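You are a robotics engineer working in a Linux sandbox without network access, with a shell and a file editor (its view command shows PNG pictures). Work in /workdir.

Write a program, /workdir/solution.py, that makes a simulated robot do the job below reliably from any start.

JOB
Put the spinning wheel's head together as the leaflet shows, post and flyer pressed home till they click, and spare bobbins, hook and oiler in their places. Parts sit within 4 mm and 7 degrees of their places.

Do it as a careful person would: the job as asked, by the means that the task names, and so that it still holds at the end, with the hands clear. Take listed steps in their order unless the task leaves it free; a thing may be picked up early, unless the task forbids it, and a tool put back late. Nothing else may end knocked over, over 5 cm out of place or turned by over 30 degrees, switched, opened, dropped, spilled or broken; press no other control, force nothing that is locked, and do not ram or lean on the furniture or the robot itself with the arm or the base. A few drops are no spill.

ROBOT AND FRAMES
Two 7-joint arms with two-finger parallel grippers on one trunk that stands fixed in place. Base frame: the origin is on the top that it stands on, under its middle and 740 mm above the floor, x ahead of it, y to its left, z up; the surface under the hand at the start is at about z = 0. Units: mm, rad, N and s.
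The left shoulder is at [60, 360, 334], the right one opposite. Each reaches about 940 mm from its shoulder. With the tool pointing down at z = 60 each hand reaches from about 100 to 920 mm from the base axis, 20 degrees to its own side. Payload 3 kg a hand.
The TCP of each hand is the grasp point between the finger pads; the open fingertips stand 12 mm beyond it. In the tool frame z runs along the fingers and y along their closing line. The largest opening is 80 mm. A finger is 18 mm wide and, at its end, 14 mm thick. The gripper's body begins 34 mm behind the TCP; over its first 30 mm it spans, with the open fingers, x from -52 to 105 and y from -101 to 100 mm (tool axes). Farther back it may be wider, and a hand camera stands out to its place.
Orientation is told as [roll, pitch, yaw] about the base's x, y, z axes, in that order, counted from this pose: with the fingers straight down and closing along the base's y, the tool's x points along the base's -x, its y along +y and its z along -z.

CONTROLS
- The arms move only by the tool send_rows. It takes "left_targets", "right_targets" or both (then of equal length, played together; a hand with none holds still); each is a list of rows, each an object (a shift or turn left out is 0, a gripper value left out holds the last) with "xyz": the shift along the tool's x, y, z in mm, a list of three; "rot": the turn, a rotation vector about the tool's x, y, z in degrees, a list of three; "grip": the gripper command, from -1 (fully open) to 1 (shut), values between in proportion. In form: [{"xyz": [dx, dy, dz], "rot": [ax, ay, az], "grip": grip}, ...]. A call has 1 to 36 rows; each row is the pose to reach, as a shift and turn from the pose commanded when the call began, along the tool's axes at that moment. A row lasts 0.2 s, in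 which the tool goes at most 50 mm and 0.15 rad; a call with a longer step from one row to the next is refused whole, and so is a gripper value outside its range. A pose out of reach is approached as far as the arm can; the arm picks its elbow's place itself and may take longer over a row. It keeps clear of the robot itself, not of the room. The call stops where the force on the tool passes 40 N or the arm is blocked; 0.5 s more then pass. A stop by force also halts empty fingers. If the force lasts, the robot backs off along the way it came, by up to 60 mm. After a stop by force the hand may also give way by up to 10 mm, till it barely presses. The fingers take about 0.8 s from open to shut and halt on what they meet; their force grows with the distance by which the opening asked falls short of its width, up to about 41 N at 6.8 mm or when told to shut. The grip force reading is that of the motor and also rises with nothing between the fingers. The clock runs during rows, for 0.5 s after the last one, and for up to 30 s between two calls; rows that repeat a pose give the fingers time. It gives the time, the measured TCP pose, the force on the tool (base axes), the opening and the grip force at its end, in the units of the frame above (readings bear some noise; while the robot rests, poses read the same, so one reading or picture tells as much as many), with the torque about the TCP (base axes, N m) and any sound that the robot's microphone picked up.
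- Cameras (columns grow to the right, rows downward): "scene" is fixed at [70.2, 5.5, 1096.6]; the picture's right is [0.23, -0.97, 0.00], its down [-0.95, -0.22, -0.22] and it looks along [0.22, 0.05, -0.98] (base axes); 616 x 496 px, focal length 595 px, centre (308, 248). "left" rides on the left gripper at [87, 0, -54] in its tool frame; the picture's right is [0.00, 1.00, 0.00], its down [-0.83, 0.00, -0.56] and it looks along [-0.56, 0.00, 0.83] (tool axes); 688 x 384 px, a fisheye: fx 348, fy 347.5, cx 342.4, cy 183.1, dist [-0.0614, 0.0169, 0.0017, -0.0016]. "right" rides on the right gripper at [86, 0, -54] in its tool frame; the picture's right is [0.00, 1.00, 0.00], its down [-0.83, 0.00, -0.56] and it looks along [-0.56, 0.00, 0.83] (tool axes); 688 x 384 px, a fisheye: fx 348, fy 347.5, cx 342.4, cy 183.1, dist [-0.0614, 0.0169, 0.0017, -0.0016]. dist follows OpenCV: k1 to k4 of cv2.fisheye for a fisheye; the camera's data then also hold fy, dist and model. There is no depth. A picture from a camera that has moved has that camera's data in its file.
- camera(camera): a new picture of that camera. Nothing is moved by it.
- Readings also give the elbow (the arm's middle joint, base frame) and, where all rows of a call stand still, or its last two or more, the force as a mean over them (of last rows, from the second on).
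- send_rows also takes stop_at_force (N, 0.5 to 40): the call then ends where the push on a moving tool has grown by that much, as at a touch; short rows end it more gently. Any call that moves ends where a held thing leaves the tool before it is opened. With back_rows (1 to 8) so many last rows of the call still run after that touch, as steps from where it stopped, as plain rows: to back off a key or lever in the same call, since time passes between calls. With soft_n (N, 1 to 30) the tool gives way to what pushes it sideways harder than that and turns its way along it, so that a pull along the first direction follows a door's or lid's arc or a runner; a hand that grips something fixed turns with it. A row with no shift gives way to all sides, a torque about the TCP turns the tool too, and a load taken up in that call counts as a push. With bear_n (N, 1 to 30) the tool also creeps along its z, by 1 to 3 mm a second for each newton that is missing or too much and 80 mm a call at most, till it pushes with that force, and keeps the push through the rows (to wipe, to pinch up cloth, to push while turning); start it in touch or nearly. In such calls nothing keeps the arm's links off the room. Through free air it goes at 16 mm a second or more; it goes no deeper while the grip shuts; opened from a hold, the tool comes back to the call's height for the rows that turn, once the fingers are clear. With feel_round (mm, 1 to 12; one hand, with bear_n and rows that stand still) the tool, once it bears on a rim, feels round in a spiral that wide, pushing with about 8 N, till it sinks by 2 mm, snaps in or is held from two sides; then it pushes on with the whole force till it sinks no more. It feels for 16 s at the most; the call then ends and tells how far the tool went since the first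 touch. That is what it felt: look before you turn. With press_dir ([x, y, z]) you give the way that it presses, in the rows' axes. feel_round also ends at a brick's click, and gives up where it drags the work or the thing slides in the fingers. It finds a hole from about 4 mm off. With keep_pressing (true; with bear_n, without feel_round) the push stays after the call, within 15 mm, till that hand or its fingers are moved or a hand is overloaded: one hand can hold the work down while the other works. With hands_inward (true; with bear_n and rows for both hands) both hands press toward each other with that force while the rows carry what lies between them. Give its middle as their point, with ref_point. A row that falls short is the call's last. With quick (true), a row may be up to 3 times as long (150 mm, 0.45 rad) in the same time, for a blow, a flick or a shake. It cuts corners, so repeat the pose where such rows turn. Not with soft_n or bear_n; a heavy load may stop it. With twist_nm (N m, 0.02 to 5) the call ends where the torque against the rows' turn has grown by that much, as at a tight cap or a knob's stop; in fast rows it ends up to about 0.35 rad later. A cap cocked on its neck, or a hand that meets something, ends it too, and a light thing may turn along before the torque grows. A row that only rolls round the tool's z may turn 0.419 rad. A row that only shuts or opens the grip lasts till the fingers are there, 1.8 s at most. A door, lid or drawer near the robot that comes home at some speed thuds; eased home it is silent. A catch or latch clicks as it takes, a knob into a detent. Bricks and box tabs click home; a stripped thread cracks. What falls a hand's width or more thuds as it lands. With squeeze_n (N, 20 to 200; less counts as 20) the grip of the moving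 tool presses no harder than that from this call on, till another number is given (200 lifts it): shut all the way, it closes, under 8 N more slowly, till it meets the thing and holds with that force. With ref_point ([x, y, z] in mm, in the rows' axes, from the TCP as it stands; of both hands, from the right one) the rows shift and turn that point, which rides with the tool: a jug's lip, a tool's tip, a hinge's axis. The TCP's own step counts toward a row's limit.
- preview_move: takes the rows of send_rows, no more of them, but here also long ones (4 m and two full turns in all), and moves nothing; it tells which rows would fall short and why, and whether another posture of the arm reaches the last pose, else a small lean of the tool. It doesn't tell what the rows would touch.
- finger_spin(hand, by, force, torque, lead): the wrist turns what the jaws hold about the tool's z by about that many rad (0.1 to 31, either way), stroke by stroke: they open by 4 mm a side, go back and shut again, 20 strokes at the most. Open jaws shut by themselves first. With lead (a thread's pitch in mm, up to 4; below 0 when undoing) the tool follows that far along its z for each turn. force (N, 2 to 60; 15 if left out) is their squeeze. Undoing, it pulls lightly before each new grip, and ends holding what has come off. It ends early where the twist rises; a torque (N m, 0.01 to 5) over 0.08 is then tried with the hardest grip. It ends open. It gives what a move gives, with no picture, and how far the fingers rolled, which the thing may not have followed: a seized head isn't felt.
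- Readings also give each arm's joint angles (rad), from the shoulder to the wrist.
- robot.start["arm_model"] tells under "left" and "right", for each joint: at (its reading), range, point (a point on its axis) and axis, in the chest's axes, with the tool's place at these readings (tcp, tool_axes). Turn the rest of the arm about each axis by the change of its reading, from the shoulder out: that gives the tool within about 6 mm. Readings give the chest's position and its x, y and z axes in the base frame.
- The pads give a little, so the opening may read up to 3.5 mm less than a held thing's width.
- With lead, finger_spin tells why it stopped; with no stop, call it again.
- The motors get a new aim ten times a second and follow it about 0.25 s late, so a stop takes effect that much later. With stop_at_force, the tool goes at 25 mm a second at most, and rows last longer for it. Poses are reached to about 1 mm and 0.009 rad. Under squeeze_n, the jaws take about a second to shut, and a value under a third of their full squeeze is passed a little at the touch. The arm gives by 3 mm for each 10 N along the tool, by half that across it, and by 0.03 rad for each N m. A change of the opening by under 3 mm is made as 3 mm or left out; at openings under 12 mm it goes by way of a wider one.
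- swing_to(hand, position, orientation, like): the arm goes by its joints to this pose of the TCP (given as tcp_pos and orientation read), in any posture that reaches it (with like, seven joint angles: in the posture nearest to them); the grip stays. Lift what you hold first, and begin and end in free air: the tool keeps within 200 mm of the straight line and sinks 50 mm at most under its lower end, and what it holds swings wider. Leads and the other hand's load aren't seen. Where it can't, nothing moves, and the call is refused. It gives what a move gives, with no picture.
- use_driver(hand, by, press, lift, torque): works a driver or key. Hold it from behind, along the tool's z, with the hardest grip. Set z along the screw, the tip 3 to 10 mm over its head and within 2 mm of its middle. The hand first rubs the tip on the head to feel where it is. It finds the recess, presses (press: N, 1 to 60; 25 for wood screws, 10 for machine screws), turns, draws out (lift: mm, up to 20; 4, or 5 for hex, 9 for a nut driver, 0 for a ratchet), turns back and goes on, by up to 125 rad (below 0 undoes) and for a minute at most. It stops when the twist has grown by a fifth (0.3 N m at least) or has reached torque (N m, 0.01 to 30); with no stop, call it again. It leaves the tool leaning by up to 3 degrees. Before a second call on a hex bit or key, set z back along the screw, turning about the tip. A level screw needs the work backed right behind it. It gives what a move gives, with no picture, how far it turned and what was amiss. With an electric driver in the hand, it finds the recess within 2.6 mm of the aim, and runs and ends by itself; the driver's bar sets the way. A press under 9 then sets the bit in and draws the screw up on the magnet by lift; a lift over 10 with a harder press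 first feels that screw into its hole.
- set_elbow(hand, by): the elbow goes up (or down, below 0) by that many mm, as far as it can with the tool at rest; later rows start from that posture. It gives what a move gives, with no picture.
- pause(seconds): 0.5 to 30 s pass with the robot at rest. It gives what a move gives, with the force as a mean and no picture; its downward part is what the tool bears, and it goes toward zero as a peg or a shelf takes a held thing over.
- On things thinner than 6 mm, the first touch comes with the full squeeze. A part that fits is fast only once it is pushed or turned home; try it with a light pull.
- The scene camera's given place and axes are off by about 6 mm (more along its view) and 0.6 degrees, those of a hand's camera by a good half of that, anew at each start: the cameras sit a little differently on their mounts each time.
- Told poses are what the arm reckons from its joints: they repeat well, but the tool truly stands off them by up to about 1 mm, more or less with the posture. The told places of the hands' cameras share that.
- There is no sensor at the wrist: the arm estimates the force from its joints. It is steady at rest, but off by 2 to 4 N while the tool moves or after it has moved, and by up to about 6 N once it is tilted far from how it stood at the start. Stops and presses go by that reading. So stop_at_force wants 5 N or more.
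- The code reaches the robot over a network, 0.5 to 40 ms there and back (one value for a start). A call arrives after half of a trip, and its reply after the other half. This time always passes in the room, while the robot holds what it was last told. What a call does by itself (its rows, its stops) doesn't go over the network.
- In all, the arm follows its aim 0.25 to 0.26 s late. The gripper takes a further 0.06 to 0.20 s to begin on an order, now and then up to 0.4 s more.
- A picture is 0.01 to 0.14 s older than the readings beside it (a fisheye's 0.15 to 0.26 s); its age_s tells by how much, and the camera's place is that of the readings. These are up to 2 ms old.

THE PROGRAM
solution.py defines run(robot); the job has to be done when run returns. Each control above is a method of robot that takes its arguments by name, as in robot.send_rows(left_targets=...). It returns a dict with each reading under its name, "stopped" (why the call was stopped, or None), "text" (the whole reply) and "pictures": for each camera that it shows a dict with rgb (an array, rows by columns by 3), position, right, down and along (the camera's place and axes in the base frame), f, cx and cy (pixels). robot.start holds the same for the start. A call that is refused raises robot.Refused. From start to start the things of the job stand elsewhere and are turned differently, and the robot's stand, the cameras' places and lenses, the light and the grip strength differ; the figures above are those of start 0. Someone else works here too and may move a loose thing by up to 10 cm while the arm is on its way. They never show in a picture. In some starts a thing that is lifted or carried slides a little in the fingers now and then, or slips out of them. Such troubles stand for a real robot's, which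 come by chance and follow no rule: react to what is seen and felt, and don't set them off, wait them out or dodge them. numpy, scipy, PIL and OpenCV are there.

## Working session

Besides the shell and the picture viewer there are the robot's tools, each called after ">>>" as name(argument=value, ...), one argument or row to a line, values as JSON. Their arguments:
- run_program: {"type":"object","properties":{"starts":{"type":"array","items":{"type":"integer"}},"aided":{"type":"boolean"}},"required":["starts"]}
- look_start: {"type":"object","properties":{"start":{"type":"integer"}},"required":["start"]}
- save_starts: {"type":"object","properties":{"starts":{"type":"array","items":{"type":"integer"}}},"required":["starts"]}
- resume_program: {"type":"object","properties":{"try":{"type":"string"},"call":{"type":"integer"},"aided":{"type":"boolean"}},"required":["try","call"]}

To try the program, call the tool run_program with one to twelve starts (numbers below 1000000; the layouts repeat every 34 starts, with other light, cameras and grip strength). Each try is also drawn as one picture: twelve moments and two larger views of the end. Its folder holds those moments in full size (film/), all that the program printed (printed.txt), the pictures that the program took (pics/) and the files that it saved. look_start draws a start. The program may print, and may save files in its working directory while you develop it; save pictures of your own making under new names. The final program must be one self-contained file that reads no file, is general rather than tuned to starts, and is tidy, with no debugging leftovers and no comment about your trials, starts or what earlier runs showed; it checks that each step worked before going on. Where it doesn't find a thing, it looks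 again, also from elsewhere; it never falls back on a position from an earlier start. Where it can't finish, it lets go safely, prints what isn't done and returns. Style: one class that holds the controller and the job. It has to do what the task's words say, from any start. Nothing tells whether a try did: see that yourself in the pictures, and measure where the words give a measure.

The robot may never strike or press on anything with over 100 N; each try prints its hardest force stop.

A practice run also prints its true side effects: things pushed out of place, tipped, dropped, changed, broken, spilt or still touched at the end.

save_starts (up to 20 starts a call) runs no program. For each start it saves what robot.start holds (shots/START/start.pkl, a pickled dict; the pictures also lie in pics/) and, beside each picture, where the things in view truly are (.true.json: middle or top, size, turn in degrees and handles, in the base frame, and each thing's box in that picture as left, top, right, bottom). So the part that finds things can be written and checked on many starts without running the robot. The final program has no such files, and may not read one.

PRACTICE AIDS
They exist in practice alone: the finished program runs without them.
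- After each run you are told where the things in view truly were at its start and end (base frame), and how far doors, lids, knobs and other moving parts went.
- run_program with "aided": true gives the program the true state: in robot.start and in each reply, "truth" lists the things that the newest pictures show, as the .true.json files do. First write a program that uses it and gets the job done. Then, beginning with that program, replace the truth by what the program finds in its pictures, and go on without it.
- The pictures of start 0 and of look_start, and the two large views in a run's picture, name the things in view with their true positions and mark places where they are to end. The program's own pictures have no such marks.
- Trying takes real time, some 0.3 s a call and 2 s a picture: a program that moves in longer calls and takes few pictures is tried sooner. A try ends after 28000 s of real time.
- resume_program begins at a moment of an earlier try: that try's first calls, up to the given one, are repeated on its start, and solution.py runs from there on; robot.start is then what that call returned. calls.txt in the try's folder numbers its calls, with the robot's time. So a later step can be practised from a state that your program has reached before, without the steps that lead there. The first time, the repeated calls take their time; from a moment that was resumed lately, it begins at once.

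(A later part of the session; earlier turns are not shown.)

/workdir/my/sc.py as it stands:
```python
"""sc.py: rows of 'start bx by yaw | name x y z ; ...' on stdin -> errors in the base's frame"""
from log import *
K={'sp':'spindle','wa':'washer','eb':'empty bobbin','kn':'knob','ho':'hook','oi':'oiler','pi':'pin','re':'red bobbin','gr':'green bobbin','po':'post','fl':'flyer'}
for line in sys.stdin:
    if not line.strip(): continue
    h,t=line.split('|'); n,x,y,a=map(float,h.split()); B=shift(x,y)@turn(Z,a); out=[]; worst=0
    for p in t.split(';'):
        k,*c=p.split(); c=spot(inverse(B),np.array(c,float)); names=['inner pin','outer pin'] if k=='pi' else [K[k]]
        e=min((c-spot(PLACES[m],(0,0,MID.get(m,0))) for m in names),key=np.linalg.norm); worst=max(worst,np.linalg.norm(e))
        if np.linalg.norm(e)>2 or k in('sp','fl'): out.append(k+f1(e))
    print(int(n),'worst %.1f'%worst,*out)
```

>>> run_program(
  starts=[463,430,431,432],
)

```text
start 463: the program ran to its end; ended at 691 s after 336 calls; force stops 0; side effects: none; picture: runs/043_start463/film.png
truly, at the start (base frame, mm): spinning head base middle [229.0, 105.0, 15.0], turned 1.0 degrees; whorl spindle middle [248.0, 328.0, 47.0], turned -11.0 degrees; leather washer middle [244.0, -175.0, 25.0], turned 172.0 degrees; empty bobbin middle [232.0, -272.0, 46.0], turned 172.0 degrees; tension knob middle [451.0, 82.0, 20.0], turned 87.0 degrees; blue threading hook middle [316.0, 406.0, 61.0], turned -88.0 degrees; yellow oiler middle [278.0, 505.0, 40.0], turned 35.0 degrees; steel bobbin pin middle [395.0, 258.0, 65.0], turned -88.0 degrees; red wool bobbin middle [292.0, -338.0, 63.0], turned -98.0 degrees; steel bobbin pin middle [393.0, 333.0, 65.0], turned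 -88.0 degrees; green wool bobbin middle [366.0, -348.0, 63.0], turned -98.0 degrees; bearing post middle [212.0, 489.0, 18.0], turned -8.0 degrees; wooden flyer middle [331.0, -235.0, 38.0], turned 79.0 degrees; spinning head leaflet middle [598.0, 12.0, 133.0], turned -85.0 degrees; spindle parts board middle [315.0, 331.0, 25.0], turned -88.0 degrees
truly, at the end (base frame, mm): spinning head base middle [274.0, 104.0, 15.0], turned 1.0 degrees; whorl spindle middle [256.0, 64.0, 124.0], turned 97.0 degrees; empty bobbin middle [281.0, 65.0, 123.0], turned 94.0 degrees; tension knob middle [451.0, 82.0, 20.0], turned 87.0 degrees; blue threading hook middle [316.0, 406.0, 61.0], turned -88.0 degrees; yellow oiler middle [278.0, 505.0, 40.0], turned 35.0 degrees; steel bobbin pin middle [395.0, 258.0, 65.0], turned -88.0 degrees; red wool bobbin middle [292.0, -338.0, 63.0], turned -98.0 degrees; steel bobbin pin middle [393.0, 333.0, 65.0], turned -88.0 degrees; green wool bobbin middle [366.0, -348.0, 63.0], turned -98.0 degrees; bearing post middle [215.0, 63.0, 82.0], turned 1.0 degrees; wooden flyer middle [306.0, 65.0, 123.0], turned -176.0 degrees; red chime candle middle [359.0, -690.0, 51.0], turned -90.0 degrees; brass candle cup middle [279.0, -690.0, 28.0], turned -90.0 degrees; blue chime base middle [314.0, -850.0, 19.0], turned -90.0 degrees; red chime candle middle [359.0, -630.0, 51.0], turned -90.0 degrees
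Setback with the knob: the left arm cannot swing there.
Setback with the knob: the left arm cannot swing there.
Setback with the knob: the left arm cannot swing there.
Setback with the knob: the left arm cannot swing there.
Setback with the knob: the left arm cannot swing there.
Setback with the knob: the left arm cannot swing there.
Setback with the knob: the left arm cannot swing there.
Setback with the knob: the left arm cannot swing there.
Setback with the knob: the left arm cannot swing there.
Setback with the knob: the left arm cannot swing there.
Stopped: the knob could not be put in its place.
Not done: knob, inner pin, outer pin, red bobbin, green bobbin, oiler, hook.

start 430: the program ran to its end; ended at 956 s after 463 calls; force stops 0; side effects: none; picture: runs/043_start430/film.png
truly, at the start (base frame, mm): spinning head base middle [317.0, -149.0, 15.0], turned 91.0 degrees; whorl spindle middle [243.0, 129.0, 47.0], turned -11.0 degrees; leather washer middle [299.0, -387.0, 25.0], turned 179.0 degrees; empty bobbin middle [299.0, -484.0, 46.0], turned 179.0 degrees; tension knob middle [471.0, 253.0, 20.0], turned 94.0 degrees; blue threading hook middle [312.0, 205.0, 61.0], turned -89.0 degrees; yellow oiler middle [132.0, 204.0, 40.0], turned -15.0 degrees; steel bobbin pin middle [389.0, 56.0, 65.0], turned -89.0 degrees; red wool bobbin middle [366.0, -543.0, 63.0], turned -91.0 degrees; steel bobbin pin middle [388.0, 131.0, 65.0], turned -89.0 degrees; green wool bobbin middle [441.0, -544.0, 63.0], turned -91.0 degrees; bearing post middle [141.0, -118.0, 18.0], turned 46.0 degrees; wooden flyer middle [393.0, -436.0, 38.0], turned 86.0 degrees; spinning head leaflet middle [597.0, -194.0, 133.0], turned -91.0 degrees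; bobbin board middle [365.0, -473.0, 18.0], turned -91.0 degrees; red chime candle middle [359.0, -710.0, 51.0], turned -90.0 degrees
truly, at the end (base frame, mm): spinning head base middle [319.0, -129.0, 15.0], turned 94.0 degrees; whorl spindle middle [360.0, -145.0, 124.0], turned -176.0 degrees; leather washer middle [361.0, -165.0, 124.0], turned -175.0 degrees; empty bobbin middle [359.0, -120.0, 123.0], turned -78.0 degrees; tension knob middle [363.0, -186.0, 160.0], turned 59.0 degrees; blue threading hook middle [278.0, -192.0, 61.0], turned 169.0 degrees; yellow oiler middle [282.0, -247.0, 46.0], turned -31.0 degrees; steel bobbin pin middle [268.0, -27.0, 65.0], turned -116.0 degrees; red wool bobbin middle [272.0, -108.0, 73.0], turned 49.0 degrees; steel bobbin pin middle [272.0, -107.0, 65.0], turned 34.0 degrees; green wool bobbin middle [269.0, -27.0, 73.0], turned 19.0 degrees; bearing post middle [363.0, -187.0, 82.0], turned 94.0 degrees; wooden flyer middle [357.0, -95.0, 123.0], turned -79.0 degrees; red chime candle middle [359.0, -770.0, 51.0], turned -90.0 degrees; red chime candle middle [359.0, -830.0, 51.0], turned -90.0 degrees; red chime candle middle [359.0, -710.0, 51.0], turned -90.0 degrees
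Setback with the post: the post slipped out of the fingers.
The head is put together.

start 431: the program ran to its end; ended at 964 s after 505 calls; force stops 0; side effects: none; picture: runs/043_start431/film.png
truly, at the start (base frame, mm): spinning head base middle [308.0, -71.0, 15.0], turned 170.0 degrees; whorl spindle middle [224.0, 280.0, 47.0], turned -8.0 degrees; leather washer middle [238.0, -258.0, 25.0], turned 174.0 degrees; empty bobbin middle [229.0, -355.0, 46.0], turned 174.0 degrees; tension knob middle [285.0, 95.0, 20.0], turned 76.0 degrees; blue threading hook middle [288.0, 361.0, 61.0], turned -85.0 degrees; yellow oiler middle [505.0, 127.0, 40.0], turned 5.0 degrees; steel bobbin pin middle [374.0, 218.0, 65.0], turned -85.0 degrees; red wool bobbin middle [290.0, -420.0, 63.0], turned -96.0 degrees; steel bobbin pin middle [369.0, 293.0, 65.0], turned -85.0 degrees; green wool bobbin middle [365.0, -428.0, 63.0], turned -96.0 degrees; bearing post middle [393.0, 114.0, 18.0], turned 6.0 degrees; wooden flyer middle [327.0, -316.0, 38.0], turned 81.0 degrees; bobbin board middle [295.0, -350.0, 18.0], turned -96.0 degrees; spinning head leaflet middle [605.0, -151.0, 133.0], turned -91.0 degrees; red chime candle middle [359.0, -610.0, 51.0], turned -90.0 degrees
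truly, at the end (base frame, mm): spinning head base middle [282.0, -68.0, 15.0], turned 150.0 degrees; whorl spindle middle [318.0, -43.0, 124.0], turned -115.0 degrees; leather washer middle [334.0, -52.0, 124.0], turned -17.0 degrees; empty bobbin middle [295.0, -29.0, 123.0], turned 59.0 degrees; tension knob middle [354.0, -64.0, 160.0], turned 20.0 degrees; blue threading hook middle [311.0, -136.0, 61.0], turned -179.0 degrees; yellow oiler middle [358.0, -165.0, 46.0], turned -55.0 degrees; steel bobbin pin middle [168.0, -54.0, 65.0], turned -165.0 degrees; red wool bobbin middle [237.0, -95.0, 73.0], turned 60.0 degrees; steel bobbin pin middle [237.0, -94.0, 65.0], turned 180.0 degrees; green wool bobbin middle [168.0, -54.0, 73.0], turned 75.0 degrees; bearing post middle [354.0, -63.0, 82.0], turned 150.0 degrees; wooden flyer middle [275.0, -17.0, 123.0], turned -17.0 degrees; red chime candle middle [359.0, -790.0, 51.0], turned -90.0 degrees; red chime candle middle [359.0, -730.0, 51.0], turned -90.0 degrees; brass candle cup middle [279.0, -790.0, 28.0], turned -90.0 degrees
Setback with the post: the fingers met something beside the post.
Setback with the knob: the knob did not find its way in.
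The head is put together.

start 432: the program ran to its end; ended at 887 s after 462 calls; force stops 0; side effects: none; picture: runs/043_start432/film.png
truly, at the start (base frame, mm): spinning head base middle [247.0, -37.0, 15.0], turned -175.0 degrees; whorl spindle middle [283.0, 221.0, 47.0], turned -14.0 degrees; leather washer middle [304.0, -188.0, 25.0], turned 162.0 degrees; empty bobbin middle [274.0, -281.0, 46.0], turned 162.0 degrees; tension knob middle [347.0, 423.0, 20.0], turned 6.0 degrees; blue threading hook middle [355.0, 296.0, 61.0], turned -91.0 degrees; yellow oiler middle [193.0, 304.0, 40.0], turned 41.0 degrees; steel bobbin pin middle [426.0, 144.0, 65.0], turned -91.0 degrees; red wool bobbin middle [320.0, -357.0, 63.0], turned -109.0 degrees; steel bobbin pin middle [428.0, 219.0, 65.0], turned -91.0 degrees; green wool bobbin middle [392.0, -381.0, 63.0], turned -109.0 degrees; bearing post middle [90.0, 179.0, 18.0], turned -39.0 degrees; wooden flyer middle [378.0, -264.0, 38.0], turned 68.0 degrees; spinning head leaflet middle [626.0, -67.0, 133.0], turned -89.0 degrees; bobbin board middle [340.0, -290.0, 18.0], turned -109.0 degrees; red chime candle middle [359.0, -610.0, 51.0], turned -90.0 degrees
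truly, at the end (base frame, mm): spinning head base middle [280.0, -36.0, 15.0], turned 163.0 degrees; whorl spindle middle [310.0, -3.0, 124.0], turned 68.0 degrees; leather washer middle [329.0, -9.0, 124.0], turned 71.0 degrees; empty bobbin middle [286.0, 4.0, 123.0], turned 71.0 degrees; tension knob middle [349.0, -15.0, 160.0], turned -11.0 degrees; blue threading hook middle [326.0, -96.0, 61.0], turned -167.0 degrees; yellow oiler middle [378.0, -112.0, 46.0], turned 68.0 degrees; steel bobbin pin middle [166.0, -49.0, 65.0], turned -167.0 degrees; red wool bobbin middle [243.0, -71.0, 73.0], turned -152.0 degrees; steel bobbin pin middle [243.0, -72.0, 65.0], turned -167.0 degrees; green wool bobbin middle [166.0, -49.0, 73.0], turned 133.0 degrees; bearing post middle [349.0, -15.0, 82.0], turned -16.0 degrees; wooden flyer middle [262.0, 11.0, 123.0], turned -37.0 degrees; red chime candle middle [359.0, -790.0, 51.0], turned -90.0 degrees; red chime candle middle [359.0, -730.0, 51.0], turned -90.0 degrees; brass candle cup middle [279.0, -790.0, 28.0], turned -90.0 degrees
The head is put together.
```

```bash
cd /workdir/my; timeout 20 python3 sc.py <<'E'
430 319 -129 94|sp 360 -145 124;wa 361 -165 124;eb 359 -120 123;kn 363 -186 160;ho 278 -192 61;oi 282 -247 46;pi 268 -27 65;re 272 -108 73;pi 272 -107 65;gr 269 -27 73;po 363 -187 82;fl 357 -95 123
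431 282 -68 150|sp 318 -43 124;wa 334 -52 124;eb 295 -29 123;kn 354 -64 160;ho 311 -136 61;oi 358 -165 46;pi 168 -54 65;re 237 -95 73;pi 237 -94 65;gr 168 -54 73;po 354 -63 82;fl 275 -17 123
432 280 -36 163|sp 310 -3 124;wa 329 -9 124;eb 286 4 123;kn 349 -15 160;ho 326 -96 61;oi 378 -112 46;pi 166 -49 65;re 243 -71 73;pi 243 -72 65;gr 166 -49 73;po 349 -15 82;fl 262 11 123
E
cmp ../solution.py ../runs/043_start432/solution.py && echo "solution.py is the version just run"
```

```text
430 worst 3.1 sp(-1.8 0.2 -2.0) wa(0.7 0.6 -2.0) eb(0.7 -0.5 -3.0) gr(0.2 -2.2 0.5) fl(-0.7 -0.3 -3.0)
431 worst 4.1 sp(-1.7 0.3 -2.0) wa(2.5 0.1 -2.0) eb(2.7 -0.3 -3.0) fl(-0.4 -0.7 -3.0)
432 worst 3.2 sp(-2.0 -0.3 -2.0) wa(0.5 -0.1 -2.0) eb(0.5 -0.0 -3.0) ho(-1.5 -1.1 1.0) fl(-1.0 0.3 -3.0)
solution.py is the version just run
```

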